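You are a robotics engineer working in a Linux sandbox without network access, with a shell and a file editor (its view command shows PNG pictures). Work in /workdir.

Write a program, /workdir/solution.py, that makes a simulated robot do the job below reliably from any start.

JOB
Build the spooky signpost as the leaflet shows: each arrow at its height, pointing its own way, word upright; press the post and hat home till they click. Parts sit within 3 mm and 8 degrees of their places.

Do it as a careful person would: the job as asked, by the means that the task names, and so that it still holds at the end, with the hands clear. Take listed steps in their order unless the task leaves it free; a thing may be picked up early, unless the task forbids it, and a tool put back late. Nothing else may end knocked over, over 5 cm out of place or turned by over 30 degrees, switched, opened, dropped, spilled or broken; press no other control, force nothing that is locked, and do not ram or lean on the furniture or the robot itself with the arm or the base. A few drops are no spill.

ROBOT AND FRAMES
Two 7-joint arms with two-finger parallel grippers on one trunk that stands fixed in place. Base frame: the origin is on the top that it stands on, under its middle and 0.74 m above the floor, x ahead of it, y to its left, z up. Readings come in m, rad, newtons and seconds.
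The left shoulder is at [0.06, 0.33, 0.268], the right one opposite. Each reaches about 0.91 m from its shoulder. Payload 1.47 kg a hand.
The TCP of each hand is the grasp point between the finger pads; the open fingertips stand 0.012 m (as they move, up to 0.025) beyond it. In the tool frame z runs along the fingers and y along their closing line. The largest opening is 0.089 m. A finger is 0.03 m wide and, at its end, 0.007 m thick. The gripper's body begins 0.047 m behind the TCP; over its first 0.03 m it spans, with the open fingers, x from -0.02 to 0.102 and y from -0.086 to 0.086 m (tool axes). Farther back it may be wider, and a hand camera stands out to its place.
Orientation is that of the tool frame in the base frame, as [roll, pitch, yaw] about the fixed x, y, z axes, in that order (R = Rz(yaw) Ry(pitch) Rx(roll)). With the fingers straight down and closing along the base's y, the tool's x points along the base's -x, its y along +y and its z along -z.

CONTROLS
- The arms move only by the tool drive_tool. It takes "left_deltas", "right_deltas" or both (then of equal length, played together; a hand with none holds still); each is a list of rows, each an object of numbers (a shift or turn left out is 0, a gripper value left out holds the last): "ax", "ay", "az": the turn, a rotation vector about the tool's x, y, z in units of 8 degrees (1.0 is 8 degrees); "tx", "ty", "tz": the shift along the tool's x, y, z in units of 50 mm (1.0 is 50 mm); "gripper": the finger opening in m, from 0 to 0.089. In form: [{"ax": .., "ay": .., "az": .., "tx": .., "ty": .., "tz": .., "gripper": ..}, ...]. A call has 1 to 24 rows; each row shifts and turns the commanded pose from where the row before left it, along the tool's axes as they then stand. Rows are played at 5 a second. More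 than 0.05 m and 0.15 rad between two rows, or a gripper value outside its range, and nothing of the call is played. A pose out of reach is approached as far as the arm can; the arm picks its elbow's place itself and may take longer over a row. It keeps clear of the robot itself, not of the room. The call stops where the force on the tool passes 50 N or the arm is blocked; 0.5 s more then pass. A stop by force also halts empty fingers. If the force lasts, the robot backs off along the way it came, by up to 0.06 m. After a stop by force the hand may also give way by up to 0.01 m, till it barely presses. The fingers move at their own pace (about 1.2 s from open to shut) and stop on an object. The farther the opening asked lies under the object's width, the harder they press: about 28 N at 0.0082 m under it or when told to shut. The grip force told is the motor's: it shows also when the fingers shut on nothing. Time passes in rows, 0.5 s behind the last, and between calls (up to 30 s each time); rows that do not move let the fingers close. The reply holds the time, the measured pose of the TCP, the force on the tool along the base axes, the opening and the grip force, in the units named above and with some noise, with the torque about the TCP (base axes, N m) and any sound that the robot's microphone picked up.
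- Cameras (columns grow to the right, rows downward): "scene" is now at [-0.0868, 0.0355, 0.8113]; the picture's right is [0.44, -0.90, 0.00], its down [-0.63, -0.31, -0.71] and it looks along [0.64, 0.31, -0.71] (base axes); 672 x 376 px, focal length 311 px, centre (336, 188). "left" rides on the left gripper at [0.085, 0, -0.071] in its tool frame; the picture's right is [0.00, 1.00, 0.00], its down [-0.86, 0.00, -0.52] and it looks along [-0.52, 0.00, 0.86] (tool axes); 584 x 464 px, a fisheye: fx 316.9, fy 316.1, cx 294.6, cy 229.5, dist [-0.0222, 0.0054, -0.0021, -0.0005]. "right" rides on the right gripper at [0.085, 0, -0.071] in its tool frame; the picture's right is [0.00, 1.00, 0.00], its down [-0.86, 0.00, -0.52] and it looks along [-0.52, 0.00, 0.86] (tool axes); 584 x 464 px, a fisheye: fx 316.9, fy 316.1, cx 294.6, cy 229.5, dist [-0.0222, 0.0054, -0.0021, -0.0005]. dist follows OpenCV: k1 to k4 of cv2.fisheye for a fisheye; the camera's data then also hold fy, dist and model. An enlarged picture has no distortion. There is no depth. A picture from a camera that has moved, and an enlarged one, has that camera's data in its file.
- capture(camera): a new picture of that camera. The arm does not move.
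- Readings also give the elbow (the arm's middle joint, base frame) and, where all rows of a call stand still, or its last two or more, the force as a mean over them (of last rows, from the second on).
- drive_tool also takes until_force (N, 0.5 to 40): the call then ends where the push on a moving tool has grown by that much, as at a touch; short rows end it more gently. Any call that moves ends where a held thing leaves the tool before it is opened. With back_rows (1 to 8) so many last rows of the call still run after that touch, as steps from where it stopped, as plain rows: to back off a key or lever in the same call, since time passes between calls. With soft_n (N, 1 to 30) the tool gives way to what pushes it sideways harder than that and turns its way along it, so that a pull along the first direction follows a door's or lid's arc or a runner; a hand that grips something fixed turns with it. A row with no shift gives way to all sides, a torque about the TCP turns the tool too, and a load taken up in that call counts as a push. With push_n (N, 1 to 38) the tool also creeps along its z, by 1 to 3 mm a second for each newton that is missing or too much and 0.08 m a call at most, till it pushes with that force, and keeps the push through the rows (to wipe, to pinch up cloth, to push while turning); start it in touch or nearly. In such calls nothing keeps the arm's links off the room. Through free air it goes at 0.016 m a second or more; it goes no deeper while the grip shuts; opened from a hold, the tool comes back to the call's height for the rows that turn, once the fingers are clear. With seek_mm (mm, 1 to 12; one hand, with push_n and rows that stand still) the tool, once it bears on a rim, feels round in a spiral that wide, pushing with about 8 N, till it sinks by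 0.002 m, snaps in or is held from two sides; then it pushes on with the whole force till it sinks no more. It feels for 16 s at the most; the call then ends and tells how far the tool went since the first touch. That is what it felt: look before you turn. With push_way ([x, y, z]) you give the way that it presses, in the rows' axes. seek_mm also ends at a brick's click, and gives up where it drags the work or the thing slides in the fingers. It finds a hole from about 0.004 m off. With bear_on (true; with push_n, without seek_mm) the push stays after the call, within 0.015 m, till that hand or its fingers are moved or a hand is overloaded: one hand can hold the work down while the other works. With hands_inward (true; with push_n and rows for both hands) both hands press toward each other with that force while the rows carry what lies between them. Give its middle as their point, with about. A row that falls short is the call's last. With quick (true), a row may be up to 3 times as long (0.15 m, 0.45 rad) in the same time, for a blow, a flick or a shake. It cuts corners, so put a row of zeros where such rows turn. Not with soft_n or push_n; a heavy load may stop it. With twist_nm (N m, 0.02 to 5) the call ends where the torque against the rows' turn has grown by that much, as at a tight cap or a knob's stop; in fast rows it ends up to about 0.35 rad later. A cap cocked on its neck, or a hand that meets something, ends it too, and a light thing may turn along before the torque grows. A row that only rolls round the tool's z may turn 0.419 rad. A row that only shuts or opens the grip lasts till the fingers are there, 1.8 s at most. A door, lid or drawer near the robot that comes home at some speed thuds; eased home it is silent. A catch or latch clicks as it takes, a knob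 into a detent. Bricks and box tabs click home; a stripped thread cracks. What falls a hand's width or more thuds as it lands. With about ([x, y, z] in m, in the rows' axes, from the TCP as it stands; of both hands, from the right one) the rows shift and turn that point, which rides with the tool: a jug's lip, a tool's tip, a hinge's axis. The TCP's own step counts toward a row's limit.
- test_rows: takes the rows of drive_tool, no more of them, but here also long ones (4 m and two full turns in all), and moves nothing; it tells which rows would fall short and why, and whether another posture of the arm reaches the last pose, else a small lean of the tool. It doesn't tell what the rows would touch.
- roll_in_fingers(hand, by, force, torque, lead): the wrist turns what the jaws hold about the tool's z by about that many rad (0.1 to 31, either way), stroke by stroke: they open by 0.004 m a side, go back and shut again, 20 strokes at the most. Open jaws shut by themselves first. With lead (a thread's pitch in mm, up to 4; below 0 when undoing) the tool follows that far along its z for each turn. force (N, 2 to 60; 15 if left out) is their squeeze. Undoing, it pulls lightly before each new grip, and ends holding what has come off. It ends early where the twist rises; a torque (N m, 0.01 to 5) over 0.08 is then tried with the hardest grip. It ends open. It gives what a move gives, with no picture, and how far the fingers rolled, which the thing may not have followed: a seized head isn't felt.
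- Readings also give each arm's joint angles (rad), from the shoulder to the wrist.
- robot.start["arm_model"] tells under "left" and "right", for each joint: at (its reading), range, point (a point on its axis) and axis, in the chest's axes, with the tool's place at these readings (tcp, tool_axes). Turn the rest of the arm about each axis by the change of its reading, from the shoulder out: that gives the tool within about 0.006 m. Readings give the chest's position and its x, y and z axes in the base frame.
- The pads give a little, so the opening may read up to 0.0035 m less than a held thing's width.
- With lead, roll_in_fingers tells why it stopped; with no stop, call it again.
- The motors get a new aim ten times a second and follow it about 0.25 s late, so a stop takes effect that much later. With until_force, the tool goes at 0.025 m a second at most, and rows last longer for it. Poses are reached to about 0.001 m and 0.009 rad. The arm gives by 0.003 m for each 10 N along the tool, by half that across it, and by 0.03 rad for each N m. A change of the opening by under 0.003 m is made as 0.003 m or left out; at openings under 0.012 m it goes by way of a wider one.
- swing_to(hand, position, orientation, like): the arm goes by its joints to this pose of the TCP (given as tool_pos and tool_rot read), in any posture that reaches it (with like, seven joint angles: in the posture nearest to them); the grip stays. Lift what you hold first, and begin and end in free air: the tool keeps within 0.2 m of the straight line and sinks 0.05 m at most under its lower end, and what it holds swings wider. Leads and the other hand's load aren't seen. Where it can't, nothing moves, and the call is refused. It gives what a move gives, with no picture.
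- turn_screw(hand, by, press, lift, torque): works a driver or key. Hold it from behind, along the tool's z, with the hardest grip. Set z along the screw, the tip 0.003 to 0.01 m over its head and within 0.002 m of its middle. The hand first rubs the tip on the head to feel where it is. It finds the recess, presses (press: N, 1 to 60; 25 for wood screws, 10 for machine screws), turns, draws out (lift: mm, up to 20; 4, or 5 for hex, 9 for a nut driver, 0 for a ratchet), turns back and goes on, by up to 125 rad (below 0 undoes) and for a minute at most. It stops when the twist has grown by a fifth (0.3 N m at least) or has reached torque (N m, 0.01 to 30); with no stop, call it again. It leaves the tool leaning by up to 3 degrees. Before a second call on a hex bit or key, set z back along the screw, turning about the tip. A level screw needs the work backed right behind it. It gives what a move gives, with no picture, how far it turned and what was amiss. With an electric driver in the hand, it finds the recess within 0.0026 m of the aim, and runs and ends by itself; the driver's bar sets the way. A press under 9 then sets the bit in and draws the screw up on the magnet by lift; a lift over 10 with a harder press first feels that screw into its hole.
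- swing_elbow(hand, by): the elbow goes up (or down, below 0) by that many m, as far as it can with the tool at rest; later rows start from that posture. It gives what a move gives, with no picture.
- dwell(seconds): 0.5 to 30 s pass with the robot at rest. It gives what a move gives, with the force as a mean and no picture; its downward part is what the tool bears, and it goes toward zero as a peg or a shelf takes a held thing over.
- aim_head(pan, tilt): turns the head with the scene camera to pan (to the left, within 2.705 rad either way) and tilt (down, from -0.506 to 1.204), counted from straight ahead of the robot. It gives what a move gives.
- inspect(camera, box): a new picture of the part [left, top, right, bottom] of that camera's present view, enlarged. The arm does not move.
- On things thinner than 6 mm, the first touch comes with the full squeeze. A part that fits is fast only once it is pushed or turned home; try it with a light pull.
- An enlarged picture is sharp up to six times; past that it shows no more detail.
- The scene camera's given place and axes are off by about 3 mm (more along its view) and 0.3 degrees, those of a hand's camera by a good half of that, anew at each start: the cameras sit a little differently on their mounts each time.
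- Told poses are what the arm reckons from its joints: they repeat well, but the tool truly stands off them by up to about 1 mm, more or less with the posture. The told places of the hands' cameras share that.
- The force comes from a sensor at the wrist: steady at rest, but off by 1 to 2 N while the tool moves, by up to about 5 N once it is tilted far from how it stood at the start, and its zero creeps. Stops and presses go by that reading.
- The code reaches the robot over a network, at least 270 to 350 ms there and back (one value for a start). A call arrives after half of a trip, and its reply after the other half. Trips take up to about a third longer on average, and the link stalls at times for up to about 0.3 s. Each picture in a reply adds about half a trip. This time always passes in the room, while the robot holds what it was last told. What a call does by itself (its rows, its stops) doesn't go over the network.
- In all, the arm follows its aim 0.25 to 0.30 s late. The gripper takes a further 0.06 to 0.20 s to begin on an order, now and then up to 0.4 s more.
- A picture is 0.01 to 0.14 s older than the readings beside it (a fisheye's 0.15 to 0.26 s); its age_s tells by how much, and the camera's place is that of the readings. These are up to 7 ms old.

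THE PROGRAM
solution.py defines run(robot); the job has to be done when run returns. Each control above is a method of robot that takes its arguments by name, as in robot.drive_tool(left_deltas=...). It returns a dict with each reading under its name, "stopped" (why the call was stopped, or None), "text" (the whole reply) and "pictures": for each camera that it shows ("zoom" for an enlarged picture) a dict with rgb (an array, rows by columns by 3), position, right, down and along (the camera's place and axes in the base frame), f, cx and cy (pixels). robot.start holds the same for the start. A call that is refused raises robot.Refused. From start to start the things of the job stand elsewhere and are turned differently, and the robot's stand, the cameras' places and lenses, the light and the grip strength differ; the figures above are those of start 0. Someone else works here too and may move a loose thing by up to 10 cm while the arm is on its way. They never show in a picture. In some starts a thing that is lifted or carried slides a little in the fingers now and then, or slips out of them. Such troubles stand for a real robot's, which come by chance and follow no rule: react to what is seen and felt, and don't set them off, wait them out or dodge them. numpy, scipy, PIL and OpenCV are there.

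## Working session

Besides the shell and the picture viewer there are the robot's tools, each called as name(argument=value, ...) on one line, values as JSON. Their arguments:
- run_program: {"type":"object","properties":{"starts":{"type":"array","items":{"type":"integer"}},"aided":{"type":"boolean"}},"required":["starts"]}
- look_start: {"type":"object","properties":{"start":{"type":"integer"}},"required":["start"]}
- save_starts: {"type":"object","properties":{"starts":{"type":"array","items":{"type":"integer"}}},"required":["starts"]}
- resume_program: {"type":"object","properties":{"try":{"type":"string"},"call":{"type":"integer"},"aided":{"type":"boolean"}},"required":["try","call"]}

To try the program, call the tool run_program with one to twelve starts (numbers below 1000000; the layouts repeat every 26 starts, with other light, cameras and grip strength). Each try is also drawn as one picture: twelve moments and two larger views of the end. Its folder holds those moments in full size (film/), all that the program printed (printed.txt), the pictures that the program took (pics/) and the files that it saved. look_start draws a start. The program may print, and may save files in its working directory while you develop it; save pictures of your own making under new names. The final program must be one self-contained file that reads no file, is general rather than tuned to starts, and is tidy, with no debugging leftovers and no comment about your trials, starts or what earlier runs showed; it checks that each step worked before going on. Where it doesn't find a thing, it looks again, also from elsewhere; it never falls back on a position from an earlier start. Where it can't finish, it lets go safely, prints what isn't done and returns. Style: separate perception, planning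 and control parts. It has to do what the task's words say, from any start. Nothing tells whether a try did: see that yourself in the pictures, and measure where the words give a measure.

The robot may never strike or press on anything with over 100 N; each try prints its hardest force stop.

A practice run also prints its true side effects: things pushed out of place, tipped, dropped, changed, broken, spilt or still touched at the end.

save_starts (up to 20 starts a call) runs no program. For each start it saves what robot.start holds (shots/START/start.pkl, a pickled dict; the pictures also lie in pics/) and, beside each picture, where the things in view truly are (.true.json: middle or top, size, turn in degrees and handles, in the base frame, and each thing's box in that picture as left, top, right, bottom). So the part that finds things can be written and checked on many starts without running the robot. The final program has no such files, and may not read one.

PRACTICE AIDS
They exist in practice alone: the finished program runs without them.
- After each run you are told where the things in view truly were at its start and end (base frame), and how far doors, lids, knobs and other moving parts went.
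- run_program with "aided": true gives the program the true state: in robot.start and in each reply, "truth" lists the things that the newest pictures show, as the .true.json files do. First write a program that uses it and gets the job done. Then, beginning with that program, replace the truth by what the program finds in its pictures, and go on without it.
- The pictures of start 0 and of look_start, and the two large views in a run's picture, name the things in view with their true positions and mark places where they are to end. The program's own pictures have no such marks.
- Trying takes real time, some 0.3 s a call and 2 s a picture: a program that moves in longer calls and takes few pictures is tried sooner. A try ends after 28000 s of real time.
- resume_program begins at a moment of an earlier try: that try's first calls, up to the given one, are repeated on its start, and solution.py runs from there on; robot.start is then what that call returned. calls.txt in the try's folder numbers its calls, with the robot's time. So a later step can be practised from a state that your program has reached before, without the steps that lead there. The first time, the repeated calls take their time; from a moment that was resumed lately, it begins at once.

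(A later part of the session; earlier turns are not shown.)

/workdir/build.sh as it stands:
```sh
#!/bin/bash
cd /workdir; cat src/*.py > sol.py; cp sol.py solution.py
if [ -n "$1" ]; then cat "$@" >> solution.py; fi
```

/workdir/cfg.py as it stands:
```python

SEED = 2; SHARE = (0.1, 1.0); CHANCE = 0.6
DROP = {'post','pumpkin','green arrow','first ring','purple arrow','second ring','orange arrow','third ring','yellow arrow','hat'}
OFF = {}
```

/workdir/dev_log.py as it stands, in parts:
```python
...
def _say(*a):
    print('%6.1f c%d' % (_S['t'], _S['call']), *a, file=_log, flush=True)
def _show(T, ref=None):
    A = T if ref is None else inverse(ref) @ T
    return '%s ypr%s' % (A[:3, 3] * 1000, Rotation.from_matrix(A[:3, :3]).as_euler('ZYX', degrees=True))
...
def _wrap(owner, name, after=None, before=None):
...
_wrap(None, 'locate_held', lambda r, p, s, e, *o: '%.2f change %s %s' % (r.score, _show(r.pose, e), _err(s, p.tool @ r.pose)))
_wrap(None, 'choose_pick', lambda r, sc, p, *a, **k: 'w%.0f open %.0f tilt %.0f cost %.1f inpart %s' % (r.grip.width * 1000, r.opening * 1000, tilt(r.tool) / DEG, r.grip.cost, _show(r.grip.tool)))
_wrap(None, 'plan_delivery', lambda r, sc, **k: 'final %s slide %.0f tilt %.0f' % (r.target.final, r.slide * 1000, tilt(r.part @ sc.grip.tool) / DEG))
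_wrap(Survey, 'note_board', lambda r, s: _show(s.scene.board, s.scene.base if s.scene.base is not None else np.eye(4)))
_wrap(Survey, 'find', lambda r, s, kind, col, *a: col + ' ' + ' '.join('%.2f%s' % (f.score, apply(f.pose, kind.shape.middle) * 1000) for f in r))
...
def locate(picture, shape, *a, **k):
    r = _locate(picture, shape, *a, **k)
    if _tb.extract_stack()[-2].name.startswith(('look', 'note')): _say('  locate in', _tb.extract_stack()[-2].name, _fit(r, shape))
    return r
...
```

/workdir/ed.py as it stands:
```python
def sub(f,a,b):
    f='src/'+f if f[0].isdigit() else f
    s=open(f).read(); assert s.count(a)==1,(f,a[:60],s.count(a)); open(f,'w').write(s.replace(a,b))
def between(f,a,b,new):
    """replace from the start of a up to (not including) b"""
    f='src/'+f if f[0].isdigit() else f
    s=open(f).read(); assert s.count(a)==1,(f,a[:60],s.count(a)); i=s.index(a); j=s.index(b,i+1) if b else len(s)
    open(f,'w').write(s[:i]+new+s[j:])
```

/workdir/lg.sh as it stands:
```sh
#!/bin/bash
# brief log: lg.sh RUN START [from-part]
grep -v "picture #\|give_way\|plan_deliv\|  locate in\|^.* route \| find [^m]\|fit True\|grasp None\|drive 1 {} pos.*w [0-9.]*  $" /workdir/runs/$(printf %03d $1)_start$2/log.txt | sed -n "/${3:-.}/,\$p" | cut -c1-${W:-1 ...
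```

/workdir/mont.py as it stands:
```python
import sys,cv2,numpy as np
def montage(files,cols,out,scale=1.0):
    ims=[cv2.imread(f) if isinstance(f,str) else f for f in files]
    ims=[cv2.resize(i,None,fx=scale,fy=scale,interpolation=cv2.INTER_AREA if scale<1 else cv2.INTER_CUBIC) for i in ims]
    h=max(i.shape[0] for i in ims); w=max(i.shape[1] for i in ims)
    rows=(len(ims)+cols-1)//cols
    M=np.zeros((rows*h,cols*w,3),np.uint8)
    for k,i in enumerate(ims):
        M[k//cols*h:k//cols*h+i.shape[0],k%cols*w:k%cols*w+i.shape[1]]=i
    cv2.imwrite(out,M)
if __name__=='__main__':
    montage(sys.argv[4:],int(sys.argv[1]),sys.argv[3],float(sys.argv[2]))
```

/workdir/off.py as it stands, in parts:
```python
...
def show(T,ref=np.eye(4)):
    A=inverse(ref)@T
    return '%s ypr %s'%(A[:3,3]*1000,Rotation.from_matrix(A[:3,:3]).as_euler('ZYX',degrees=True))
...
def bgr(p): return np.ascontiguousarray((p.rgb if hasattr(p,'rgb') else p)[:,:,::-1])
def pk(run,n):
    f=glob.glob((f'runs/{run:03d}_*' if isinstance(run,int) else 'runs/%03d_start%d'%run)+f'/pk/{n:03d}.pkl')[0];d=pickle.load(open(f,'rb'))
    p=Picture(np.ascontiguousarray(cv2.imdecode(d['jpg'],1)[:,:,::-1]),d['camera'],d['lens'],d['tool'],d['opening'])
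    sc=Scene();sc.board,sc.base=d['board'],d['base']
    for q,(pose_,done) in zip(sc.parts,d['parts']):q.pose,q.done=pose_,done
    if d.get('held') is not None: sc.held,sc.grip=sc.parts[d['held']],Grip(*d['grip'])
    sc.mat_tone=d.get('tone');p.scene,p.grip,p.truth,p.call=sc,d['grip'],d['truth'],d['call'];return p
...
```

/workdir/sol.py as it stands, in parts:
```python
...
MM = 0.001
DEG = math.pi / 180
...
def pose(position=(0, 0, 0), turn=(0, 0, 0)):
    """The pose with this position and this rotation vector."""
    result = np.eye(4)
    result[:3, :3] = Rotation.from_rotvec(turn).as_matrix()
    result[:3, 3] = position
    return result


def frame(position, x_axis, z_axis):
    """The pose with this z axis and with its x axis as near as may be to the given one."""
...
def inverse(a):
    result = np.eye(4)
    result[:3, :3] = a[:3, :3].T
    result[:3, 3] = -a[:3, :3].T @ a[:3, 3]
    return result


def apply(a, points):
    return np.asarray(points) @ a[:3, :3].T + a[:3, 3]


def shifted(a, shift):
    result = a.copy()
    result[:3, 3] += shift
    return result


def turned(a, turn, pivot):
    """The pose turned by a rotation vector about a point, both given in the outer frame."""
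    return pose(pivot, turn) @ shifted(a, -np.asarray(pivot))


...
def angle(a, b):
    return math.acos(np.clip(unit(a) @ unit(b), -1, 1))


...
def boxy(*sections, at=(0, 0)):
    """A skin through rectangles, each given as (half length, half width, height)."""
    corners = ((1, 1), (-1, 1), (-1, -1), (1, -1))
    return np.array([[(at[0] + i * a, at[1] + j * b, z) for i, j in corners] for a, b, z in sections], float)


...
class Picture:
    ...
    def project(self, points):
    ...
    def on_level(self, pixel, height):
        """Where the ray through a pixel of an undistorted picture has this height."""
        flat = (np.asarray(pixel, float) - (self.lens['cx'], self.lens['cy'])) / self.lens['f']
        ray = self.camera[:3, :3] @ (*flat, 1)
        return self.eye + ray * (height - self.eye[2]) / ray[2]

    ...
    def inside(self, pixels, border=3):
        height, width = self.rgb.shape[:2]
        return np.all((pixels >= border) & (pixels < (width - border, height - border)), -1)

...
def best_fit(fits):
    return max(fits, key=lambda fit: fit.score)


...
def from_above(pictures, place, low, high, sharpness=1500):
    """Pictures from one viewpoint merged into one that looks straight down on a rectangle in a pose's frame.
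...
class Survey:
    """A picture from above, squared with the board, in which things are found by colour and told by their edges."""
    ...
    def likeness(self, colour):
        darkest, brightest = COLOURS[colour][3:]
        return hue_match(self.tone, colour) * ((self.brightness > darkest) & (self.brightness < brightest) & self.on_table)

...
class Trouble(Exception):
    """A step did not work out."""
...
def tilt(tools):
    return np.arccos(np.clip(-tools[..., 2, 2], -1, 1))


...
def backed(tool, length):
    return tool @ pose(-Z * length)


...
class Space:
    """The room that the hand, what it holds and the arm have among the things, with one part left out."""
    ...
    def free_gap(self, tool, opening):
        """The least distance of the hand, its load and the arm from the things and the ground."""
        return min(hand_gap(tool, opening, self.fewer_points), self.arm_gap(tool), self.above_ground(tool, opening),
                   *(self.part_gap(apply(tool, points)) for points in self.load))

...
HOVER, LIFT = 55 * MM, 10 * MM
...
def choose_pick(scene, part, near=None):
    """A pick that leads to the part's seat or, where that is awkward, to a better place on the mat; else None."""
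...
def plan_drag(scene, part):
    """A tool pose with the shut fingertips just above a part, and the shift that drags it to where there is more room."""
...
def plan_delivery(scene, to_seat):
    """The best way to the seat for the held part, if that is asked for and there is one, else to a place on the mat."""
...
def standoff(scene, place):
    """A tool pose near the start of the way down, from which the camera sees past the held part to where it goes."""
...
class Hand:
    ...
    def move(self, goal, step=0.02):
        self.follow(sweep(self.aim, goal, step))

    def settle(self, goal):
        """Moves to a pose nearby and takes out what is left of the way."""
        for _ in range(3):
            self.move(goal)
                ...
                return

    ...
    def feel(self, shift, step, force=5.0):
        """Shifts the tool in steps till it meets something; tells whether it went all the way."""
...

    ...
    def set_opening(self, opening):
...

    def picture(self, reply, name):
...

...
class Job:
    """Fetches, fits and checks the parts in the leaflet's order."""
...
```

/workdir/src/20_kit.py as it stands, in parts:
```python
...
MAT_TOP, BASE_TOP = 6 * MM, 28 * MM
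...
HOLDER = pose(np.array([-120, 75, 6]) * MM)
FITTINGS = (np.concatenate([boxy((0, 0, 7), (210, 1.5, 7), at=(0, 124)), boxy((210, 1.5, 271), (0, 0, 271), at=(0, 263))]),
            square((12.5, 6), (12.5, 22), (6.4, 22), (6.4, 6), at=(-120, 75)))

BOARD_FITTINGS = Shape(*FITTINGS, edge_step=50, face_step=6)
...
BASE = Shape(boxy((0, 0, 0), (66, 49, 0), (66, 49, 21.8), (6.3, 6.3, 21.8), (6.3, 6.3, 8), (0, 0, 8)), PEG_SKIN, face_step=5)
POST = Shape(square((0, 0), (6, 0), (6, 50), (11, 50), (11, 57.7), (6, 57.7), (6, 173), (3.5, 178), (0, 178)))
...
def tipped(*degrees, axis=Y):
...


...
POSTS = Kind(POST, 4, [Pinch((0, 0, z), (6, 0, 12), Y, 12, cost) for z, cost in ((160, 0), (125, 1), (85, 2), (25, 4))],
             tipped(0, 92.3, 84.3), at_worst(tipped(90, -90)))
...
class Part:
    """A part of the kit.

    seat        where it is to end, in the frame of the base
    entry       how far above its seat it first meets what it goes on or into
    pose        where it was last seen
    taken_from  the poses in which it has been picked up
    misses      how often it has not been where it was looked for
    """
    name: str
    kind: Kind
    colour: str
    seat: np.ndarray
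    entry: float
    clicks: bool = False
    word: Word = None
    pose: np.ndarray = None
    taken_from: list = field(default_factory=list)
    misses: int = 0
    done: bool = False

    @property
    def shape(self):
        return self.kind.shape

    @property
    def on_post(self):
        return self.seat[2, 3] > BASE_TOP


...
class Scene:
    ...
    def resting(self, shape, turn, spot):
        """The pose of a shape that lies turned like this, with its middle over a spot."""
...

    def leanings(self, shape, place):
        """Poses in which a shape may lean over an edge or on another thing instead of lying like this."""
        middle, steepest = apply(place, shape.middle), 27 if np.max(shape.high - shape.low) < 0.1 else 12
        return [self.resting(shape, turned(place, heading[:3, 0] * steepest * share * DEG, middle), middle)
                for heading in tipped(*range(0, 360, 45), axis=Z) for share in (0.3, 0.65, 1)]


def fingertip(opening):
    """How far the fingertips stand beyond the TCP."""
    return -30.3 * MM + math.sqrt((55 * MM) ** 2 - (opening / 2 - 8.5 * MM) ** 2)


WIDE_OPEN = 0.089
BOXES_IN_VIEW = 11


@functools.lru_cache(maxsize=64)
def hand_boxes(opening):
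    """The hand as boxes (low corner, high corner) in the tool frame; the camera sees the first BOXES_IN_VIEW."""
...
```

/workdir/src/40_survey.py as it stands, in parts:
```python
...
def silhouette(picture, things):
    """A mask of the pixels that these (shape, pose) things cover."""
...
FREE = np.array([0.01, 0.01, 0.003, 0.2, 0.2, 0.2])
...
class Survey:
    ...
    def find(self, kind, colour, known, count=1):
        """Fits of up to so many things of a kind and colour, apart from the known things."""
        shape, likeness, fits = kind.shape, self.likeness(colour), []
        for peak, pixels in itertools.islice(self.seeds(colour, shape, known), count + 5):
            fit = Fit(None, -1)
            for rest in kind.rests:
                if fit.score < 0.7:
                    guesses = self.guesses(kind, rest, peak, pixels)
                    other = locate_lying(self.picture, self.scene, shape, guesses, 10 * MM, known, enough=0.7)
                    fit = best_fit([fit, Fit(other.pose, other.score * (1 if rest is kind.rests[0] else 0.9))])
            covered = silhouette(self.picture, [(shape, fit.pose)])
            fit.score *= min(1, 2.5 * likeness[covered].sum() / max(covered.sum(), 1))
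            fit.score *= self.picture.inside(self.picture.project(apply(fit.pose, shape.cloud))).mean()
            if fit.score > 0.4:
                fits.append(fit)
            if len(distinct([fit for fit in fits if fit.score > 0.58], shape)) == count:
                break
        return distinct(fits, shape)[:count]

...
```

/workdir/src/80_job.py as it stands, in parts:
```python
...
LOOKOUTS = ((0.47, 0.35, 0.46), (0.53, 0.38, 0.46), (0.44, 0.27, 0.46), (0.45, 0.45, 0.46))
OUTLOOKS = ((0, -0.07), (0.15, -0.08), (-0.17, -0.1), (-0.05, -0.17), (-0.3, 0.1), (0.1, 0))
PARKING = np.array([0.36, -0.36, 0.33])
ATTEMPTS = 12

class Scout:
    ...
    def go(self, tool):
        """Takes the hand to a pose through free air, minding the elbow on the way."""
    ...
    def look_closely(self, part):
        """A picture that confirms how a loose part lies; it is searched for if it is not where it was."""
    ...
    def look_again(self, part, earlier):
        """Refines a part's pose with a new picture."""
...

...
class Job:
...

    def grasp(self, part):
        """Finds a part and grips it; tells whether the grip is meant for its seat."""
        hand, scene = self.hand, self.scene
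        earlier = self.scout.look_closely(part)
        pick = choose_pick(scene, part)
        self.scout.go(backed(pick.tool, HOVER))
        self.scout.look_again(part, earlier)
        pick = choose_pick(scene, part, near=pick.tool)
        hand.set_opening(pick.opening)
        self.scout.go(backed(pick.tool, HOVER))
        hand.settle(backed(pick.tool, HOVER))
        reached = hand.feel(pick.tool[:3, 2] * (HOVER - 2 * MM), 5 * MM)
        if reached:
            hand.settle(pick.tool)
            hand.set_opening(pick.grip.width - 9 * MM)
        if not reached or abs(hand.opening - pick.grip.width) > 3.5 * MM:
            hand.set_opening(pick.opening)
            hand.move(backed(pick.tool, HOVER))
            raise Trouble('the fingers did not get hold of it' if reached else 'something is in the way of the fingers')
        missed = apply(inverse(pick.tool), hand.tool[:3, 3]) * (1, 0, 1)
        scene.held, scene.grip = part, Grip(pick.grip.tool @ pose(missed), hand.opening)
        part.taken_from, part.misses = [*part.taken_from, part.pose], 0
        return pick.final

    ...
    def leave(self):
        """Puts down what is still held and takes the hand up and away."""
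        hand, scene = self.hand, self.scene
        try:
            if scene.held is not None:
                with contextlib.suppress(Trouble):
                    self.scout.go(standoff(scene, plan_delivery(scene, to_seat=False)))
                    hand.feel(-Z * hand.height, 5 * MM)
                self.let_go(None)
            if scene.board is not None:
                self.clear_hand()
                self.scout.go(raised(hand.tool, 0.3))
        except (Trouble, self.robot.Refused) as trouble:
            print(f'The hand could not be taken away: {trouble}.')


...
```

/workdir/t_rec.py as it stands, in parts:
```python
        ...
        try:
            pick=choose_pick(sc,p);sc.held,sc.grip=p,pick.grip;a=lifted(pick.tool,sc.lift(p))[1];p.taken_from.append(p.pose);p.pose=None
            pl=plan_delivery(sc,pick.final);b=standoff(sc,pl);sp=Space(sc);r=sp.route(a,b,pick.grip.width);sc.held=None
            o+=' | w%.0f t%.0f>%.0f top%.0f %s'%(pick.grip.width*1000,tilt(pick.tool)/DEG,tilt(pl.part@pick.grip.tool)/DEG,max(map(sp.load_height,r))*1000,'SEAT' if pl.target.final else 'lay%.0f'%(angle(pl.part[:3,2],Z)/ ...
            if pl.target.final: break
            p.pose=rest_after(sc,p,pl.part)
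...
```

```bash
cd /workdir && python - <<'E'
from ed import *
sub('20_kit.py',"""    misses      how often it has not been where it was looked for
""","""    misses      how often it has not been where it was looked for since then
    fumbles     how often the hand has reached for it since then
""")
sub('20_kit.py',"""    misses: int = 0
""","""    misses: int = 0
    fumbles: int = 0
""")
between('80_job.py',"    def grasp(self, part):","        hand.set_opening(pick.opening)\n        self.scout.go",'''    def drag(self, part):
        """Drags a part away from where it cannot be gripped."""
        hand = self.hand
        start, shift = plan_drag(self.scene, part)
        hand.set_opening(0)
        self.scout.go(backed(start, HOVER))
        hand.settle(backed(start, HOVER))
        if hand.feel(start[:3, 2] * HOVER, 5 * MM) and not hand.feel(-Z * 8 * MM, MM, 2):
            hand.feel(shift, 5 * MM, 10)
            moved = apply(part.pose, part.shape.middle) + (hand.tool - start)[:3, 3]
            part.pose = self.scene.resting(part.shape, part.pose, moved)
        hand.move(backed(shifted(hand.tool, Z * 4 * MM), HOVER))

    def approach(self, part):
        """Finds a part and takes the hand to where it can reach for it; gives the pick."""
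        scene = self.scene
        earlier = self.scout.look_closely(part)
        pick = choose_pick(scene, part) if part.fumbles < 3 else None
        if pick is None:
            part.fumbles = 0
            self.drag(part)
            raise Trouble('it could not be gripped where it lay')
        part.fumbles += 1
        if Space(scene).free_gap(backed(pick.tool, HOVER), WIDE_OPEN) < 15 * MM:
            self.hand.set_opening(pick.opening)
        self.scout.go(backed(pick.tool, HOVER))
        self.scout.look_again(part, earlier)
        pick = choose_pick(scene, part, near=pick.tool)
        if pick is None:
            raise Trouble('there is no room to grip it')
        return pick

    def grasp(self, part):
        """Finds a part and grips it; tells whether the grip is meant for its seat."""
        hand, scene, pick = self.hand, self.scene, self.approach(part)
''')
sub('80_job.py',"part.taken_from, part.misses = [*part.taken_from, part.pose], 0","part.taken_from, part.misses, part.fumbles = [*part.taken_from, part.pose], 0, 0")
sub('80_job.py',"ATTEMPTS = 12","ATTEMPTS = 16")
sub('80_job.py',"""                    self.scout.go(standoff(scene, plan_delivery(scene, to_seat=False)))
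                    hand.feel""","""                    self.scout.go(standoff(scene, plan_delivery(scene, to_seat=False)))
                with contextlib.suppress(Slipped):
                    hand.feel""")
sub('dev_log.py',"lambda r, sc, p, *a, **k: 'w%.0f open","lambda r, sc, p, *a, **k: r and 'w%.0f open")
sub('dev_log.py',"_wrap(Survey, 'note_board'","_wrap(None, 'plan_drag', lambda r, sc, p: '%s tilt %.0f shift %s' % (_show(r[0]), tilt(r[0]) / DEG, r[1] * 1000))\n_wrap(Survey, 'note_board'")
sub('t_rec.py',"pick=choose_pick(sc,p);sc.held","pick=choose_pick(sc,p)\n            if pick is None:\n                s,d=plan_drag(sc,p);p.pose=sc.resting(p.shape,p.pose,apply(p.pose,p.shape.middle)+d);o+=' | drag%.0f'%(np.linalg.norm(d)*1000);continue\n            sc.held")
E
./build.sh dev_log.py; grep -n "INJECT\|picture #\|find brown\|locate_loose" runs/021_start61/log.txt | sed -n '14,42p' | cut -c1-140; grep -n "picture #117" runs/027_start106/log.txt; grep -n "locate_loose" runs/027_start106/log.txt | tail -12 | head -2
```

```text
33:  60.8 c32 picture #14 (0.0s)
34:  60.8 c32 locate_loose 0.91 [427.9 377.6   5.9] ypr[45.  -0.  -0.1] ERR[ 1.7  0.6 -0.1] tilt 0.1/0.0 (0.2s)
37:  73.8 c38 picture #15 (0.0s)
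43:  92.0 c49 picture #16 (0.0s)
47:  95.0 c50 INJECT drop post at [-88.5  54.7  69.1] ypr[90.7  0.4  0.4]
51: 103.4 c55 picture #17 (0.0s)
53: 103.4 c56 picture #18 (0.0s)
57: 109.8 c59 picture #19 (0.0s)
59: 109.8 c60 picture #20 (0.0s)
65: 116.6 c63 picture #21 (0.0s)
66: 116.6 c64 picture #22 (0.0s)
67: 116.6 c65 picture #23 (0.0s)
68: 116.6 c66 picture #24 (0.0s)
69: 116.6 c67 picture #25 (0.0s)
70: 116.6 c68 picture #26 (0.0s)
71: 116.6 c69 picture #27 (0.0s)
74: 116.6 c69 find brown  (8.0s)
83: 133.9 c71 picture #28 (0.0s)
84: 133.9 c72 picture #29 (0.0s)
85: 133.9 c73 picture #30 (0.0s)
86: 133.9 c74 picture #31 (0.0s)
87: 133.9 c75 picture #32 (0.0s)
88: 133.9 c76 picture #33 (0.0s)
89: 133.9 c77 picture #34 (0.0s)
92: 133.9 c77 find brown  (6.2s)
101: 160.7 c79 picture #35 (0.0s)
102: 160.7 c80 picture #36 (0.0s)
103: 160.7 c81 picture #37 (0.0s)
104: 160.7 c82 picture #38 (0.0s)
481:1082.1 c499 picture #117 (0.0s)
385: 692.4 c424 locate_loose 0.99 [400.  336.4   6.1] ypr[0.  0.3 0.1] ERR[-1.   0.4  0.1] tilt 0.3/0.0 (0.2s)
432: 763.4 c464 locate_loose 0.99 [552.4 389.7  28.1] ypr[-0.   0.2  0.3] ERR[-0.6  0.7  0.1] tilt 0.3/0.0 (0.2s)
```

```bash
cd /workdir && cat > t_lean.py <<'E'
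from off import *
def survey_of(run,n,outlook=(0,-.07)):
    ps=[pk(run,i) for i in range(n,n+7)];sc=ps[-1].scene;spot=np.array(outlook)
    return Survey(from_above(ps,sc.board,spot-(.33,.21),spot+(.33,.21)),sc),ps
if __name__=='__main__':
    s,ps=survey_of((21,61),21);print([t for t in ps[0].truth if 'post' in t['name'] and 'square' in t['name']],show(s.scene.board))
    montage([bgr(s.picture),cv2.cvtColor((s.likeness('brown')*255).astype(np.uint8),cv2.COLOR_GRAY2BGR)],2,'v/b.png',.8)
E
python t_lean.py
```

```text
[{'name': 'square post', 'centre': [0.419, 0.438, 0.071], 'size': [0.022, 0.022, 0.178], 'yaw': 44.0, 'tilt': 46, 'foot_top_z': [0.002, 0.141]}] [564.07 413.31   0.  ] ypr [44.65  0.    0.  ]
```

View /workdir/v/b.png

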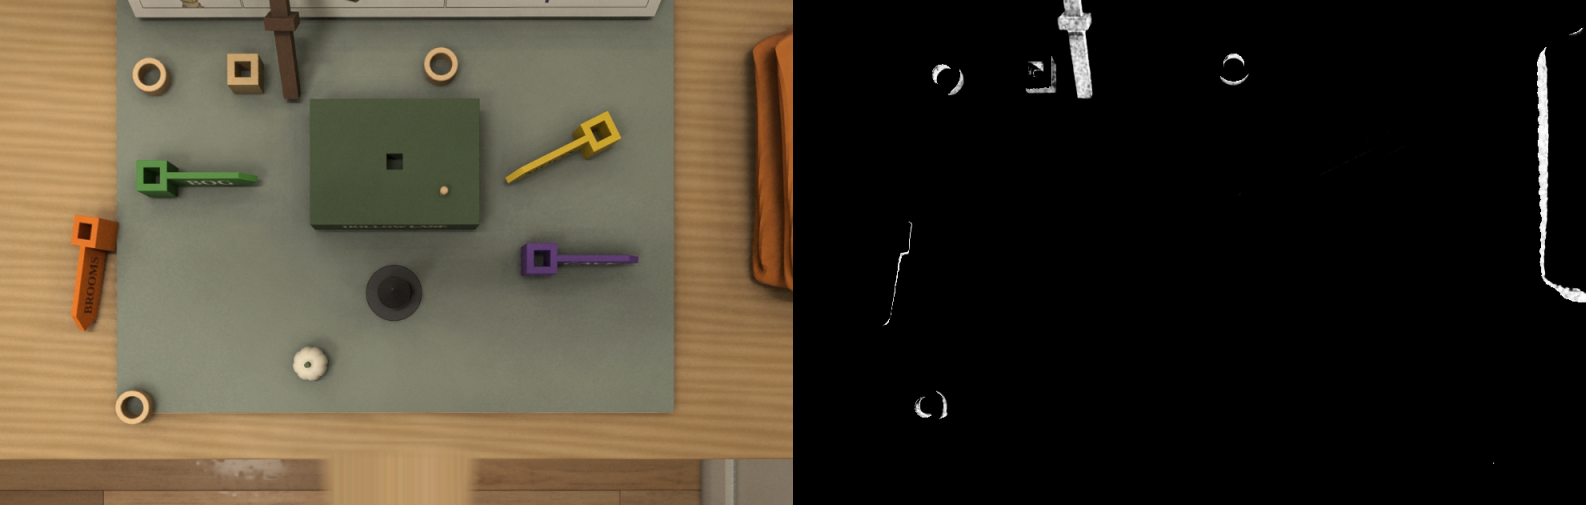

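```bash
cd /workdir && python - <<'E'
from ed import *
between('20_kit.py',"    def leanings(self, shape, place):","def fingertip(",'''    def leanings(self, shape, place):
        """Poses in which a shape may lean over an edge or on another thing instead of lying like this."""
        middle, slopes = apply(place, shape.middle), (4, 8, 12) if shape is POST else (8, 17, 27, 39)
        return [self.resting(shape, turned(place, heading[:3, 0] * slope * DEG, middle), middle)
                for heading in tipped(*range(0, 360, 45), axis=Z) for slope in slopes]

    def propped_posts(self, spot):
        """Poses in which the post may lean on the leaflet with its foot near a spot."""
        foot, tilts, poses = apply(inverse(self.board), spot + Z * 4 * MM), np.arange(85) * DEG, []
        for heading in np.arange(10, 171, 4) * DEG:
            ways = np.column_stack([np.outer(np.sin(tilts), (math.cos(heading), math.sin(heading))), np.cos(tilts)])
            tops = (foot + POST.high[2] * ways) / MM
            touching = tops[:, 1] + 5 > np.interp(tops[:, 2], *LEAFLET_SLOPE)
            poses += [self.board @ frame(foot, X, ways[np.argmax(touching)]) @ roll for roll in tipped(0, 30, 60, axis=Z)]
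        return poses


''')
sub('20_kit.py',"""FITTINGS = (np.concatenate([boxy((0, 0, 7), (210, 1.5, 7), at=(0, 124)), boxy((210, 1.5, 271), (0, 0, 271), at=(0, 263))]),
""","""LEAFLET_SLOPE = (7, 271), (124, 263)
FITTINGS = (np.concatenate([boxy((0, 0, 7), (210, 1.5, 7), at=(0, 124)), boxy((210, 1.5, 271), (0, 0, 271), at=(0, 263))]),
""")
sub('40_survey.py',"""            covered = silhouette(self.picture, [(shape, fit.pose)])
            fit.score *= min(1, 2.5""","""            if kind is POSTS and fit.score < 0.7:
                foot = self.picture.on_level(pixels[np.argmax(pixels[:, 1])], MAT_TOP)
                fit = best_fit([fit, locate(self.picture, POST, self.scene.propped_posts(foot), 15 * MM, FREE, known, tries=5)])
            covered = silhouette(self.picture, [(shape, fit.pose)])
            fit.score *= min(1, 2.5""")
sub('40_survey.py',"fit.score *= self.picture.inside(self.picture.project(apply(fit.pose, shape.cloud))).mean()","fit.score *= self.picture.inside(self.picture.project(apply(fit.pose, shape.cloud))).mean() ** 0.7")
sub('80_job.py',"(-0.05, -0.17), (-0.3, 0.1), (0.1, 0))","(-0.05, 0.09), (-0.05, -0.17), (-0.3, 0.1))")
E
./build.sh dev_log.py; python - <<'E'
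from t_lean import *
import time
for n,o in ((21,(0,-.07)),(28,(.15,-.08)),(35,(-.17,-.1))):
    s,ps=survey_of((21,61),n,o);t=time.time();sc=s.scene
    f=s.find(POSTS,'brown',[(BOARD_FITTINGS,sc.board),(BASE,sc.base)])
    print([(x.score,apply(x.pose,POST.middle),angle(x.pose[:3,2],Z)/DEG) for x in f],time.time()-t)
    if f and n==21:
        sc.post.pose=f[0].pose;k=choose_pick(sc,sc.post);print(k and (show(k.grip.tool),tilt(k.tool)/DEG,k.final))
E
```

```text
[(np.float64(0.5203161825876398), array([0.42, 0.44, 0.07]), 47.02545142286206)] 14.688432693481445
('[-15.79   0.   128.26] ypr [180.  40. 180.]', np.float64(7.040412502911567), True)
[] 13.192579507827759
[] 16.036041259765625
```

```bash
cd /workdir && cat >> dev_drop.py <<'E'
_complete = Job.complete
def _complete2(s, part):
    if not part.done and part is not s.scene.post and np.random.default_rng(int(s.scene.board[0, 3] * 1e5) + s.scene.parts.index(part)).random() < DRAG:
        part.fumbles = 3; _say('INJECT drag')
    return _complete(s, part)
Job.complete = _complete2
E
echo "DRAG = 0.15" >> cfg.py; ./build.sh dev_log.py cfg.py dev_drop.py
```

```text
(no output)
```

run_program(starts=[104,105,106,107,109,110], aided=true)

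```text
start 104: the program ran to its end; ended at 2083 s after 1146 calls; force stops 0; side effects: none; picture: runs/028_start104/film.png
truly, at the start (base frame, m): signpost base middle [0.545, 0.42, 0.021], turned 50.0 degrees; ghost pumpkin middle [0.59, 0.287, 0.019], turned 106.0 degrees; arrow sign middle [0.409, 0.293, 0.016], turned 49.0 degrees; spacer ring middle [0.59, 0.179, 0.011], turned -32.0 degrees; arrow sign middle [0.698, 0.487, 0.016], turned 50.0 degrees; spacer ring middle [0.486, 0.164, 0.009], turned -60.0 degrees; arrow sign middle [0.507, 0.242, 0.016], turned 106.0 degrees; spacer ring middle [0.617, 0.384, 0.011], turned 126.0 degrees; arrow sign middle [0.683, 0.587, 0.016], turned 155.0 degrees; square post middle [0.41, 0.376, 0.095], turned 50.0 degrees; witch hat middle [0.709, 0.321, 0.032], turned -93.0 degrees; spooky signpost leaflet middle [0.377, 0.561, 0.139], turned 50.0 degrees; spooky signpost kit board middle [0.499, 0.459, 0.011], turned 50.0 degrees
truly, at the end (base frame, m): signpost base middle [0.544, 0.423, 0.021], turned 50.0 degrees; ghost pumpkin middle [0.587, 0.437, 0.041], turned 50.0 degrees; arrow sign middle [0.522, 0.397, 0.082], turned -131.0 degrees; spacer ring middle [0.545, 0.423, 0.127], turned -128.0 degrees; arrow sign middle [0.57, 0.401, 0.112], turned -40.0 degrees; spacer ring middle [0.544, 0.423, 0.157], turned -168.0 degrees; arrow sign middle [0.566, 0.449, 0.142], turned 50.0 degrees; spacer ring middle [0.544, 0.423, 0.097], turned 142.0 degrees; arrow sign middle [0.518, 0.445, 0.171], turned 140.0 degrees; square post middle [0.544, 0.423, 0.103], turned -40.0 degrees; witch hat middle [0.544, 0.423, 0.209], turned -19.0 degrees; spooky signpost leaflet middle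 [0.377, 0.561, 0.139], turned 50.0 degrees; spooky signpost kit board middle [0.499, 0.459, 0.011], turned 50.0 degrees; folded orange t-shirt middle [0.832, 0.684, 0.031], turned 46.0 degrees; folded orange t-shirt middle [0.822, 0.688, 0.01], turned 44.0 degrees; orange t-shirt middle [0.624, 0.879, 0.028], its own corners (two of the hem, then the upper outer ends) [[0.656, 0.822, 0.002], [0.698, 0.904, 0.002], [0.695, 0.944, 0.001], [0.597, 0.79, 0.001]], the middle of its top edge [0.569, 0.965, 0.002], 20% lying open
The post: it slipped out of the fingers (injected).
The pumpkin: it slipped out of the fingers (injected).
The green arrow: it slipped out of the fingers.
The green arrow: it slipped out of the fingers (injected).
The first ring: it slipped out of the fingers (injected).
The purple arrow: it could not be gripped where it lay.
The second ring: it slipped out of the fingers (injected).
The third ring: it slipped out of the fingers (injected).
The yellow arrow: it slipped out of the fingers.
The yellow arrow: it slipped out of the fingers.
The yellow arrow: it slipped out of the fingers (injected).
The hat: it could not be gripped where it lay.
The hat: it slipped out of the fingers (injected).
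The signpost is built.

start 105: the program ran to its end; ended at 1193 s after 583 calls; force stops 0; side effects: none; picture: runs/028_start105/film.png
truly, at the start (base frame, m): signpost base middle [0.502, 0.346, 0.021], turned 44.0 degrees; ghost pumpkin middle [0.434, 0.412, 0.019], turned 42.0 degrees; arrow sign middle [0.361, 0.248, 0.016], turned -29.0 degrees; spacer ring middle [0.326, 0.19, 0.009], turned 171.0 degrees; arrow sign middle [0.761, 0.361, 0.016], turned -18.0 degrees; spacer ring middle [0.445, 0.044, 0.005], turned -141.0 degrees; arrow sign middle [0.445, 0.18, 0.016], turned 44.0 degrees; spacer ring middle [0.694, 0.251, 0.01], turned 70.0 degrees; arrow sign middle [0.604, 0.473, 0.016], turned -80.0 degrees; square post middle [0.363, 0.317, 0.095], turned 44.0 degrees; witch hat middle [0.481, 0.137, 0.032], turned 110.0 degrees; spooky signpost leaflet middle [0.35, 0.504, 0.139], turned 44.0 degrees; spooky signpost kit board middle [0.46, 0.389, 0.011], turned 44.0 degrees; orange t-shirt middle [0.554, 0.809, 0.028], its own corners (two of the hem, then the upper outer ends) [[0.586, 0.751, 0.002], [0.627, 0.833, 0.002], [0.625, 0.874, 0.001], [0.527, 0.719, 0.001]], the middle of its top edge [0.498, 0.894, 0.002], 20% lying open; folded orange t-shirt middle [0.762, 0.613, 0.031], turned 46.0 degrees
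truly, at the end (base frame, m): signpost base middle [0.502, 0.347, 0.021], turned 44.0 degrees; ghost pumpkin middle [0.546, 0.356, 0.041], turned 90.0 degrees; arrow sign middle [0.478, 0.323, 0.082], turned -136.0 degrees; spacer ring middle [0.503, 0.347, 0.127], turned -92.0 degrees; arrow sign middle [0.526, 0.323, 0.111], turned -46.0 degrees; spacer ring middle [0.445, 0.044, 0.005], turned -141.0 degrees; arrow sign middle [0.525, 0.246, 0.016], turned 23.0 degrees; spacer ring middle [0.502, 0.347, 0.097], turned -23.0 degrees; arrow sign middle [0.605, 0.473, 0.016], turned -80.0 degrees; square post middle [0.502, 0.347, 0.103], turned 44.0 degrees; witch hat middle [0.481, 0.137, 0.032], turned 110.0 degrees; spooky signpost kit board middle [0.46, 0.389, 0.011], turned 44.0 degrees; spooky signpost leaflet middle [0.35, 0.504, 0.139], turned 44.0 degrees
The green arrow: it slipped out of the fingers (injected).
The second ring: it slipped out of the fingers (injected).
The orange arrow: it slipped out of the fingers (injected).
The orange arrow: there is no clear way.
The orange arrow: there is no clear way.
The orange arrow: there is no clear way.
The orange arrow: there is no clear way.
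The orange arrow: there is no clear way.
The orange arrow: there is no clear way.
The orange arrow: there is no clear way.
The orange arrow: there is no clear way.
The orange arrow: there is no clear way.
The orange arrow: there is no clear way.
The orange arrow: there is no clear way.
The orange arrow: there is no clear way.
The orange arrow: there is no clear way.
The orange arrow: there is no clear way.
The orange arrow: there is no clear way.
Giving up on the orange arrow: too many attempts have failed.
Not done: orange arrow, third ring, yellow arrow, hat.

start 106: the program ran to its end; ended at 1777 s after 919 calls; force stops 0; side effects: none; picture: runs/028_start106/film.png
truly, at the start (base frame, m): signpost base middle [0.565, 0.41, 0.021], turned 50.0 degrees; ghost pumpkin middle [0.618, 0.56, 0.019], turned -44.0 degrees; arrow sign middle [0.43, 0.212, 0.014], turned -23.0 degrees; spacer ring middle [0.52, 0.166, 0.011], turned 174.0 degrees; arrow sign middle [0.732, 0.426, 0.016], turned 15.0 degrees; spacer ring middle [0.596, 0.513, 0.011], turned -159.0 degrees; arrow sign middle [0.488, 0.295, 0.016], turned 140.0 degrees; spacer ring middle [0.401, 0.336, 0.011], turned -162.0 degrees; arrow sign middle [0.683, 0.546, 0.016], turned 23.0 degrees; square post middle [0.43, 0.367, 0.095], turned 50.0 degrees; witch hat middle [0.795, 0.376, 0.032], turned -30.0 degrees; spooky signpost leaflet middle [0.398, 0.552, 0.139], turned 50.0 degrees; spooky signpost kit board middle [0.519, 0.449, 0.011], turned 50.0 degrees
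truly, at the end (base frame, m): signpost base middle [0.565, 0.41, 0.021], turned 50.0 degrees; ghost pumpkin middle [0.608, 0.424, 0.041], turned -85.0 degrees; arrow sign middle [0.543, 0.385, 0.082], turned -130.0 degrees; spacer ring middle [0.586, 0.334, 0.011], turned -131.0 degrees; arrow sign middle [0.591, 0.389, 0.112], turned -40.0 degrees; spacer ring middle [0.566, 0.41, 0.097], turned 139.0 degrees; arrow sign middle [0.587, 0.436, 0.141], turned 50.0 degrees; spacer ring middle [0.565, 0.41, 0.127], turned -91.0 degrees; arrow sign middle [0.683, 0.546, 0.016], turned 23.0 degrees; square post middle [0.565, 0.41, 0.103], turned 50.0 degrees; witch hat middle [0.795, 0.376, 0.032], turned -30.0 degrees; spooky signpost kit board middle [0.519, 0.449, 0.011], turned 50.0 degrees; spooky signpost leaflet middle [0.398, 0.552, 0.139], turned 50.0 degrees
The green arrow: it slipped out of the fingers (injected).
The first ring: it slipped out of the fingers (injected).
The second ring: it slipped out of the fingers (injected).
The third ring: it slipped out of the fingers (injected).
The third ring: it could not be gripped where it lay.
The third ring: it could not be gripped where it lay.
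The third ring: it could not be gripped where it lay.
The third ring: it could not be gripped where it lay.
The third ring: it could not be gripped where it lay.
The third ring: it could not be gripped where it lay.
The third ring: it could not be gripped where it lay.
The third ring: it could not be gripped where it lay.
The third ring: it could not be gripped where it lay.
The third ring: it could not be gripped where it lay.
The third ring: it could not be gripped where it lay.
The third ring: it could not be gripped where it lay.
The third ring: it could not be gripped where it lay.
The third ring: it could not be gripped where it lay.
The third ring: it could not be gripped where it lay.
Giving up on the third ring: too many attempts have failed.
Not done: third ring, yellow arrow, hat.

start 107: the program ran to its end; ended at 1957 s after 1065 calls; force stops 0; side effects: none; picture: runs/028_start107/film.png
truly, at the start (base frame, m): signpost base middle [0.533, 0.433, 0.021], turned 44.0 degrees; ghost pumpkin middle [0.792, 0.421, 0.019], turned 117.0 degrees; arrow sign middle [0.384, 0.288, 0.016], turned -145.0 degrees; spacer ring middle [0.492, 0.325, 0.011], turned 144.0 degrees; arrow sign middle [0.692, 0.483, 0.016], turned 44.0 degrees; spacer ring middle [0.646, 0.388, 0.011], turned -118.0 degrees; arrow sign middle [0.506, 0.143, 0.017], turned 47.0 degrees; spacer ring middle [0.571, 0.314, 0.011], turned 2.0 degrees; arrow sign middle [0.644, 0.533, 0.016], turned 44.0 degrees; square post middle [0.395, 0.404, 0.095], turned 44.0 degrees; witch hat middle [0.768, 0.48, 0.032], turned 126.0 degrees; spooky signpost leaflet middle [0.381, 0.59, 0.139], turned 44.0 degrees; spooky signpost kit board middle [0.492, 0.476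, 0.011], turned 44.0 degrees
truly, at the end (base frame, m): signpost base middle [0.532, 0.433, 0.021], turned 44.0 degrees; ghost pumpkin middle [0.576, 0.442, 0.041], turned 180.0 degrees; arrow sign middle [0.508, 0.409, 0.082], turned -136.0 degrees; spacer ring middle [0.532, 0.433, 0.097], turned -160.0 degrees; arrow sign middle [0.555, 0.408, 0.112], turned -47.0 degrees; spacer ring middle [0.532, 0.433, 0.127], turned -37.0 degrees; arrow sign middle [0.557, 0.456, 0.142], turned 43.0 degrees; spacer ring middle [0.533, 0.432, 0.157], turned 126.0 degrees; arrow sign middle [0.509, 0.457, 0.171], turned 133.0 degrees; square post middle [0.532, 0.433, 0.103], turned 43.0 degrees; witch hat middle [0.532, 0.433, 0.209], turned 83.0 degrees; spooky signpost kit board middle [0.491, 0.476, 0.011], turned 44.0 degrees; spooky signpost leaflet middle [0.381, 0.59, 0.139], turned 44.0 degrees
The post: it slipped out of the fingers (injected).
The pumpkin: it slipped out of the fingers (injected).
The purple arrow: it slipped out of the fingers (injected).
The second ring: it could not be gripped where it lay.
The orange arrow: it could not be gripped where it lay.
The orange arrow: it slipped out of the fingers (injected).
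The third ring: it slipped out of the fingers (injected).
The hat: it slipped out of the fingers (injected).
The signpost is built.

start 109: the program ran to its end; ended at 2176 s after 1343 calls; force stops 0; side effects: none; picture: runs/028_start109/film.png
truly, at the start (base frame, m): signpost base middle [0.536, 0.421, 0.021], turned 44.0 degrees; ghost pumpkin middle [0.663, 0.438, 0.019], turned 50.0 degrees; arrow sign middle [0.429, 0.276, 0.016], turned 64.0 degrees; spacer ring middle [0.502, 0.182, 0.011], turned 174.0 degrees; arrow sign middle [0.734, 0.483, 0.016], turned -50.0 degrees; arrow sign middle [0.557, 0.166, 0.016], turned 39.0 degrees; spacer ring middle [0.809, 0.401, 0.009], turned -123.0 degrees; arrow sign middle [0.647, 0.521, 0.016], turned 44.0 degrees; square post middle [0.398, 0.391, 0.095], turned 44.0 degrees; witch hat middle [0.668, 0.362, 0.032], turned 61.0 degrees; spooky signpost leaflet middle [0.384, 0.578, 0.139], turned 44.0 degrees; spooky signpost kit board middle [0.495, 0.464, 0.011], turned 44.0 degrees
truly, at the end (base frame, m): signpost base middle [0.524, 0.422, 0.021], turned 45.0 degrees; ghost pumpkin middle [0.567, 0.432, 0.041], turned -1.0 degrees; arrow sign middle [0.499, 0.399, 0.082], turned -138.0 degrees; spacer ring middle [0.524, 0.421, 0.127], turned 49.0 degrees; arrow sign middle [0.548, 0.398, 0.112], turned -45.0 degrees; spacer ring middle [0.524, 0.422, 0.097], turned 70.0 degrees; arrow sign middle [0.548, 0.446, 0.141], turned 45.0 degrees; spacer ring middle [0.81, 0.4, 0.009], turned -120.0 degrees; arrow sign middle [0.646, 0.521, 0.016], turned 44.0 degrees; square post middle [0.524, 0.422, 0.103], turned 45.0 degrees; witch hat middle [0.682, 0.352, 0.032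], turned 83.0 degrees; spooky signpost leaflet middle [0.383, 0.578, 0.139], turned 44.0 degrees; spooky signpost kit board middle [0.493, 0.464, 0.011], turned 44.0 degrees
The post: it slipped out of the fingers (injected).
The green arrow: it could not be gripped where it lay.
The green arrow: it slipped out of the fingers (injected).
The purple arrow: it slipped out of the fingers (injected).
The second ring: it slipped out of the fingers (injected).
Giving up on the orange arrow: too many attempts have failed.
Not done: orange arrow, third ring, yellow arrow, hat.

start 110: the program ran to its end; ended at 1819 s after 982 calls; force stops 0; side effects: none; picture: runs/028_start110/film.png
truly, at the start (base frame, m): signpost base middle [0.547, 0.435, 0.021], turned 45.0 degrees; ghost pumpkin middle [0.595, 0.549, 0.019], turned -75.0 degrees; arrow sign middle [0.444, 0.317, 0.016], turned 45.0 degrees; spacer ring middle [0.519, 0.144, 0.011], turned -150.0 degrees; arrow sign middle [0.745, 0.463, 0.016], turned 151.0 degrees; spacer ring middle [0.518, 0.256, 0.011], turned -176.0 degrees; arrow sign middle [0.479, 0.287, 0.016], turned 45.0 degrees; spacer ring middle [0.657, 0.431, 0.011], turned 139.0 degrees; arrow sign middle [0.657, 0.514, 0.016], turned -150.0 degrees; square post middle [0.409, 0.403, 0.095], turned 45.0 degrees; witch hat middle [0.633, 0.354, 0.032], turned 129.0 degrees; spooky signpost leaflet middle [0.391, 0.589, 0.139], turned 45.0 degrees; spooky signpost kit board middle [0.504, 0.477, 0.011], turned 45.0 degrees
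truly, at the end (base frame, m): signpost base middle [0.546, 0.436, 0.021], turned 45.0 degrees; ghost pumpkin middle [0.591, 0.446, 0.041], turned 136.0 degrees; arrow sign middle [0.522, 0.412, 0.082], turned -135.0 degrees; spacer ring middle [0.547, 0.436, 0.157], turned 53.0 degrees; arrow sign middle [0.571, 0.412, 0.112], turned -45.0 degrees; spacer ring middle [0.547, 0.436, 0.127], turned -86.0 degrees; arrow sign middle [0.57, 0.46, 0.142], turned 45.0 degrees; spacer ring middle [0.546, 0.436, 0.097], turned 167.0 degrees; arrow sign middle [0.522, 0.46, 0.171], turned 135.0 degrees; square post middle [0.546, 0.436, 0.103], turned 45.0 degrees; witch hat middle [0.546, 0.436, 0.209], turned 102.0 degrees; spooky signpost kit board middle [0.504, 0.477, 0.011], turned 45.0 degrees; spooky signpost leaflet middle [0.391, 0.589, 0.139], turned 45.0 degrees
The post: it slipped out of the fingers (injected).
The pumpkin: it could not be gripped where it lay.
The pumpkin: it slipped out of the fingers (injected).
solution.py:2233: UserWarning: Gimbal lock detected. Setting third angle to zero since it is not possible to uniquely determine all angles.
  if after: _say(name, after(r, *a, **k), '(%.1fs)' % (_time.process_time() - t))
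The green arrow: it slipped out of the fingers (injected).
The purple arrow: it slipped out of the fingers (injected).
The second ring: it slipped out of the fingers (injected).
The yellow arrow: it slipped out of the fingers (injected).
The hat: it slipped out of the fingers (injected).
The signpost is built.
```

```bash
cd /workdir; s=105; n=$(grep -n "route raised" runs/028_start$s/log.txt | head -1 | cut -d: -f1); sed -n "$((n-8)),$((n+8))p" runs/028_start$s/log.txt | cut -c1-170; echo ---- 106; W=165 ./lg.sh 28 106 "INJECT drop third" | head -40
```

```text
 952.1 c539 look_again [479.6 225.6  25.7] ypr[  22.5   -0.1 -179.6] ERR[-0.   0.6 -0.3] tilt 179.5/180.0 (0.3s)
 952.1 c539 choose_pick w24 open 40 tilt 20 cost 1.8 inpart [ 13.7   0.  -10.1] ypr[  0. -20.   0.] (3.4s)
 957.5 c540 route n 1 load 0 top 87 rises at -1 from end (0.0s)
 968.8 c547   drive 1 {} pos [492.3 231.7  35.5] F [0.1 0.5 0.5] w 24.0  
 968.8 c547 grasp False (11.0s)
 972.1 c550 picture #117 (0.0s)
 972.1 c550 locate_held 0.94 change [ 0.5 -0.1  0.3] ypr[-0.3  0.2 -0.1] ERR[-0.2  1.   0.1] tilt 179.6/179.0 (0.3s)
 972.1 c550 plan_delivery final False slide 0 tilt 70 (0.8s)
 972.1 c550 route raised Trouble('there is no clear way')
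 972.1 c550 fit raised Trouble('there is no clear way')
 984.9 c552 picture #118 (0.0s)
 984.9 c552 locate_held 0.94 change [ 0.1 -0.   0. ] ypr[ 0.   0.1 -0.1] ERR[-0.1  1.   0. ] tilt 179.6/179.0 (0.3s)
 984.9 c552 plan_delivery final False slide 0 tilt 70 (0.8s)
 984.9 c552 route raised Trouble('there is no clear way')
 984.9 c552 fit raised Trouble('there is no clear way')
 997.6 c554 picture #119 (0.0s)
 997.6 c554 locate_held 0.93 change [ 0.  0. -0.] ypr[ 0.   0.  -0.1] ERR[-0.1  1.   0.1] tilt 179.6/179.0 (0.3s)
---- 106
 894.2 c535 INJECT drop third ring at [-45.  -65.4 163. ] ypr[-9.1 -0.2 -0.1]
 895.7 c536   drive 1 {} pos [583.8 334.  188.7] F [ 0.3 -0.1 -0.2] w 34.8  HEARD thud
 897.1 c537 fit raised Slipped('it slipped out of the fingers (injected)')
 909.5 c546 look_at_seat None (1.6s)
 909.5 c546 check False (1.6s)
 913.1 c554 note_board [-0.5  1.5 -6. ] ypr[ 0.2 -0.  -0. ] (0.0s)
 921.9 c556 locate_loose 0.98 [590.2 333.5   5.9] ypr[-0.   0.   0.2] ERR[-0.8 -0.5 -0.1] tilt 0.2/0.0 (0.2s)
 921.9 c556 choose_pick None (10.9s)
 921.9 c556 plan_drag [591.5 320.1  43. ] ypr[ 45.   0. 180.] tilt 0 shift [ 12.2 -68.9   0. ] (1.0s)
 951.4 c564   drive 8 {'until_force': 2} pos [591.1 319.8  40.4] F [-0.2  0.3  0. ] w 0.0 STOP the force on the tool changed by as much as was as 
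 956.9 c566 grasp raised Trouble('it could not be gripped where it lay')
 960.7 c569 locate_loose 0.00 [607.2 272.8   6. ] ypr[-0.  -0.1  0.2] ERR[ 16.2 -60.2   0. ] tilt 0.3/0.0 (2.7s)
 969.3 c578 note_board [-0.5  2.  -6. ] ypr[ 0.1 -0.  -0. ] (0.0s)
 977.9 c580 locate_loose 0.98 [590.3 334.    5.9] ypr[0.  0.1 0.2] ERR[-0.7  1.  -0.1] tilt 0.2/0.0 (0.2s)
 977.9 c580 choose_pick None (11.6s)
 977.9 c580 plan_drag [596.6 322.1  43. ] ypr[ 60.   0. 180.] tilt 0 shift [ 35.  -60.6   0. ] (1.2s)
1006.4 c586   drive 8 {'until_force': 2} pos [596.6 323.   40.4] F [0.7 0.3 0.5] w 0.0 STOP the force on the tool changed by as much as was as 
1011.8 c588 grasp raised Trouble('it could not be gripped where it lay')
1017.0 c592 locate_loose 0.00 [622.6 261.4   6.1] ypr[ 0.  -0.1  0.3] ERR[ 31.6 -71.6   0.1] tilt 0.3/0.0 (2.9s)
1026.8 c601 note_board [-1.4  0.6 -6. ] ypr[-0. -0. -0.] (0.1s)
1040.0 c604 locate_loose 0.99 [590.4 333.7   6. ] ypr[0.  0.1 0.4] ERR[-0.6  0.7  0. ] tilt 0.4/0.0 (0.2s)
1040.0 c604 choose_pick None (12.6s)
1040.0 c604 plan_drag [596.8 321.8  43.1] ypr[ 60.   0. 180.] tilt 0 shift [ 35.  -60.6   0. ] (1.1s)
1069.4 c610   drive 8 {'until_force': 2} pos [596.6 322.4  40.4] F [-0.1 -0.6  0.3] w 0.0 STOP the force on the tool changed by as much as was as 
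1074.9 c612 grasp raised Trouble('it could not be gripped where it lay')
1080.2 c616 locate_loose 0.00 [613.9 269.    6.1] ypr[ 0.  -0.1  0.6] ERR[ 22.9 -64.    0.1] tilt 0.6/0.0 (2.5s)
1088.6 c625 note_board [ 1.7  1.  -6. ] ypr[-0.1 -0.  -0. ] (0.0s)
1099.5 c627 locate_loose 0.99 [590.3 333.5   6. ] ypr[0.  0.1 0.3] ERR[-0.7  0.4 -0. ] tilt 0.3/0.0 (0.2s)
1099.5 c627 choose_pick None (12.2s)
1099.5 c627 plan_drag [591.6 320.   43.1] ypr[ 45.   0. 180.] tilt 0 shift [ 12.2 -68.9   0. ] (1.7s)
1129.9 c634   drive 8 {'until_force': 2} pos [591.5 320.3  40.2] F [ 0.3 -0.2  0.1] w 0.0 STOP the force on the tool changed by as much as was as 
1135.5 c636 grasp raised Trouble('it could not be gripped where it lay')
1139.3 c639 locate_loose 0.00 [609.1 268.4   6.1] ypr[0.  0.3 0.3] ERR[ 17.1 -65.6   0.1] tilt 0.4/0.0 (2.8s)
1148.0 c648 note_board [ 1.   0.4 -6. ] ypr[ 0. -0. -0.] (0.0s)
1164.2 c652 locate_loose 0.99 [590.7 334.8   5.7] ypr[0.1 0.1 0.3] ERR[-1.3  0.8 -0.3] tilt 0.3/0.0 (0.9s)
1164.2 c652 choose_pick None (10.4s)
1164.2 c652 plan_drag [597.1 322.9  42.8] ypr[ 60.   0. 180.] tilt 0 shift [ 35.  -60.6   0. ] (1.0s)
1195.9 c661   drive 8 {'until_force': 2} pos [596.9 323.3  40.4] F [-0.1 -0.1  0.3] w 0.0 STOP the force on the tool changed by as much as was as 
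1201.3 c663 grasp raised Trouble('it could not be gripped where it lay')
1205.2 c666 locate_loose 0.00 [624.1 270.1   6.1] ypr[ 0.  -0.   0.4] ERR[ 39.1 -64.    0.1] tilt 0.4/0.0 (2.9s)
```

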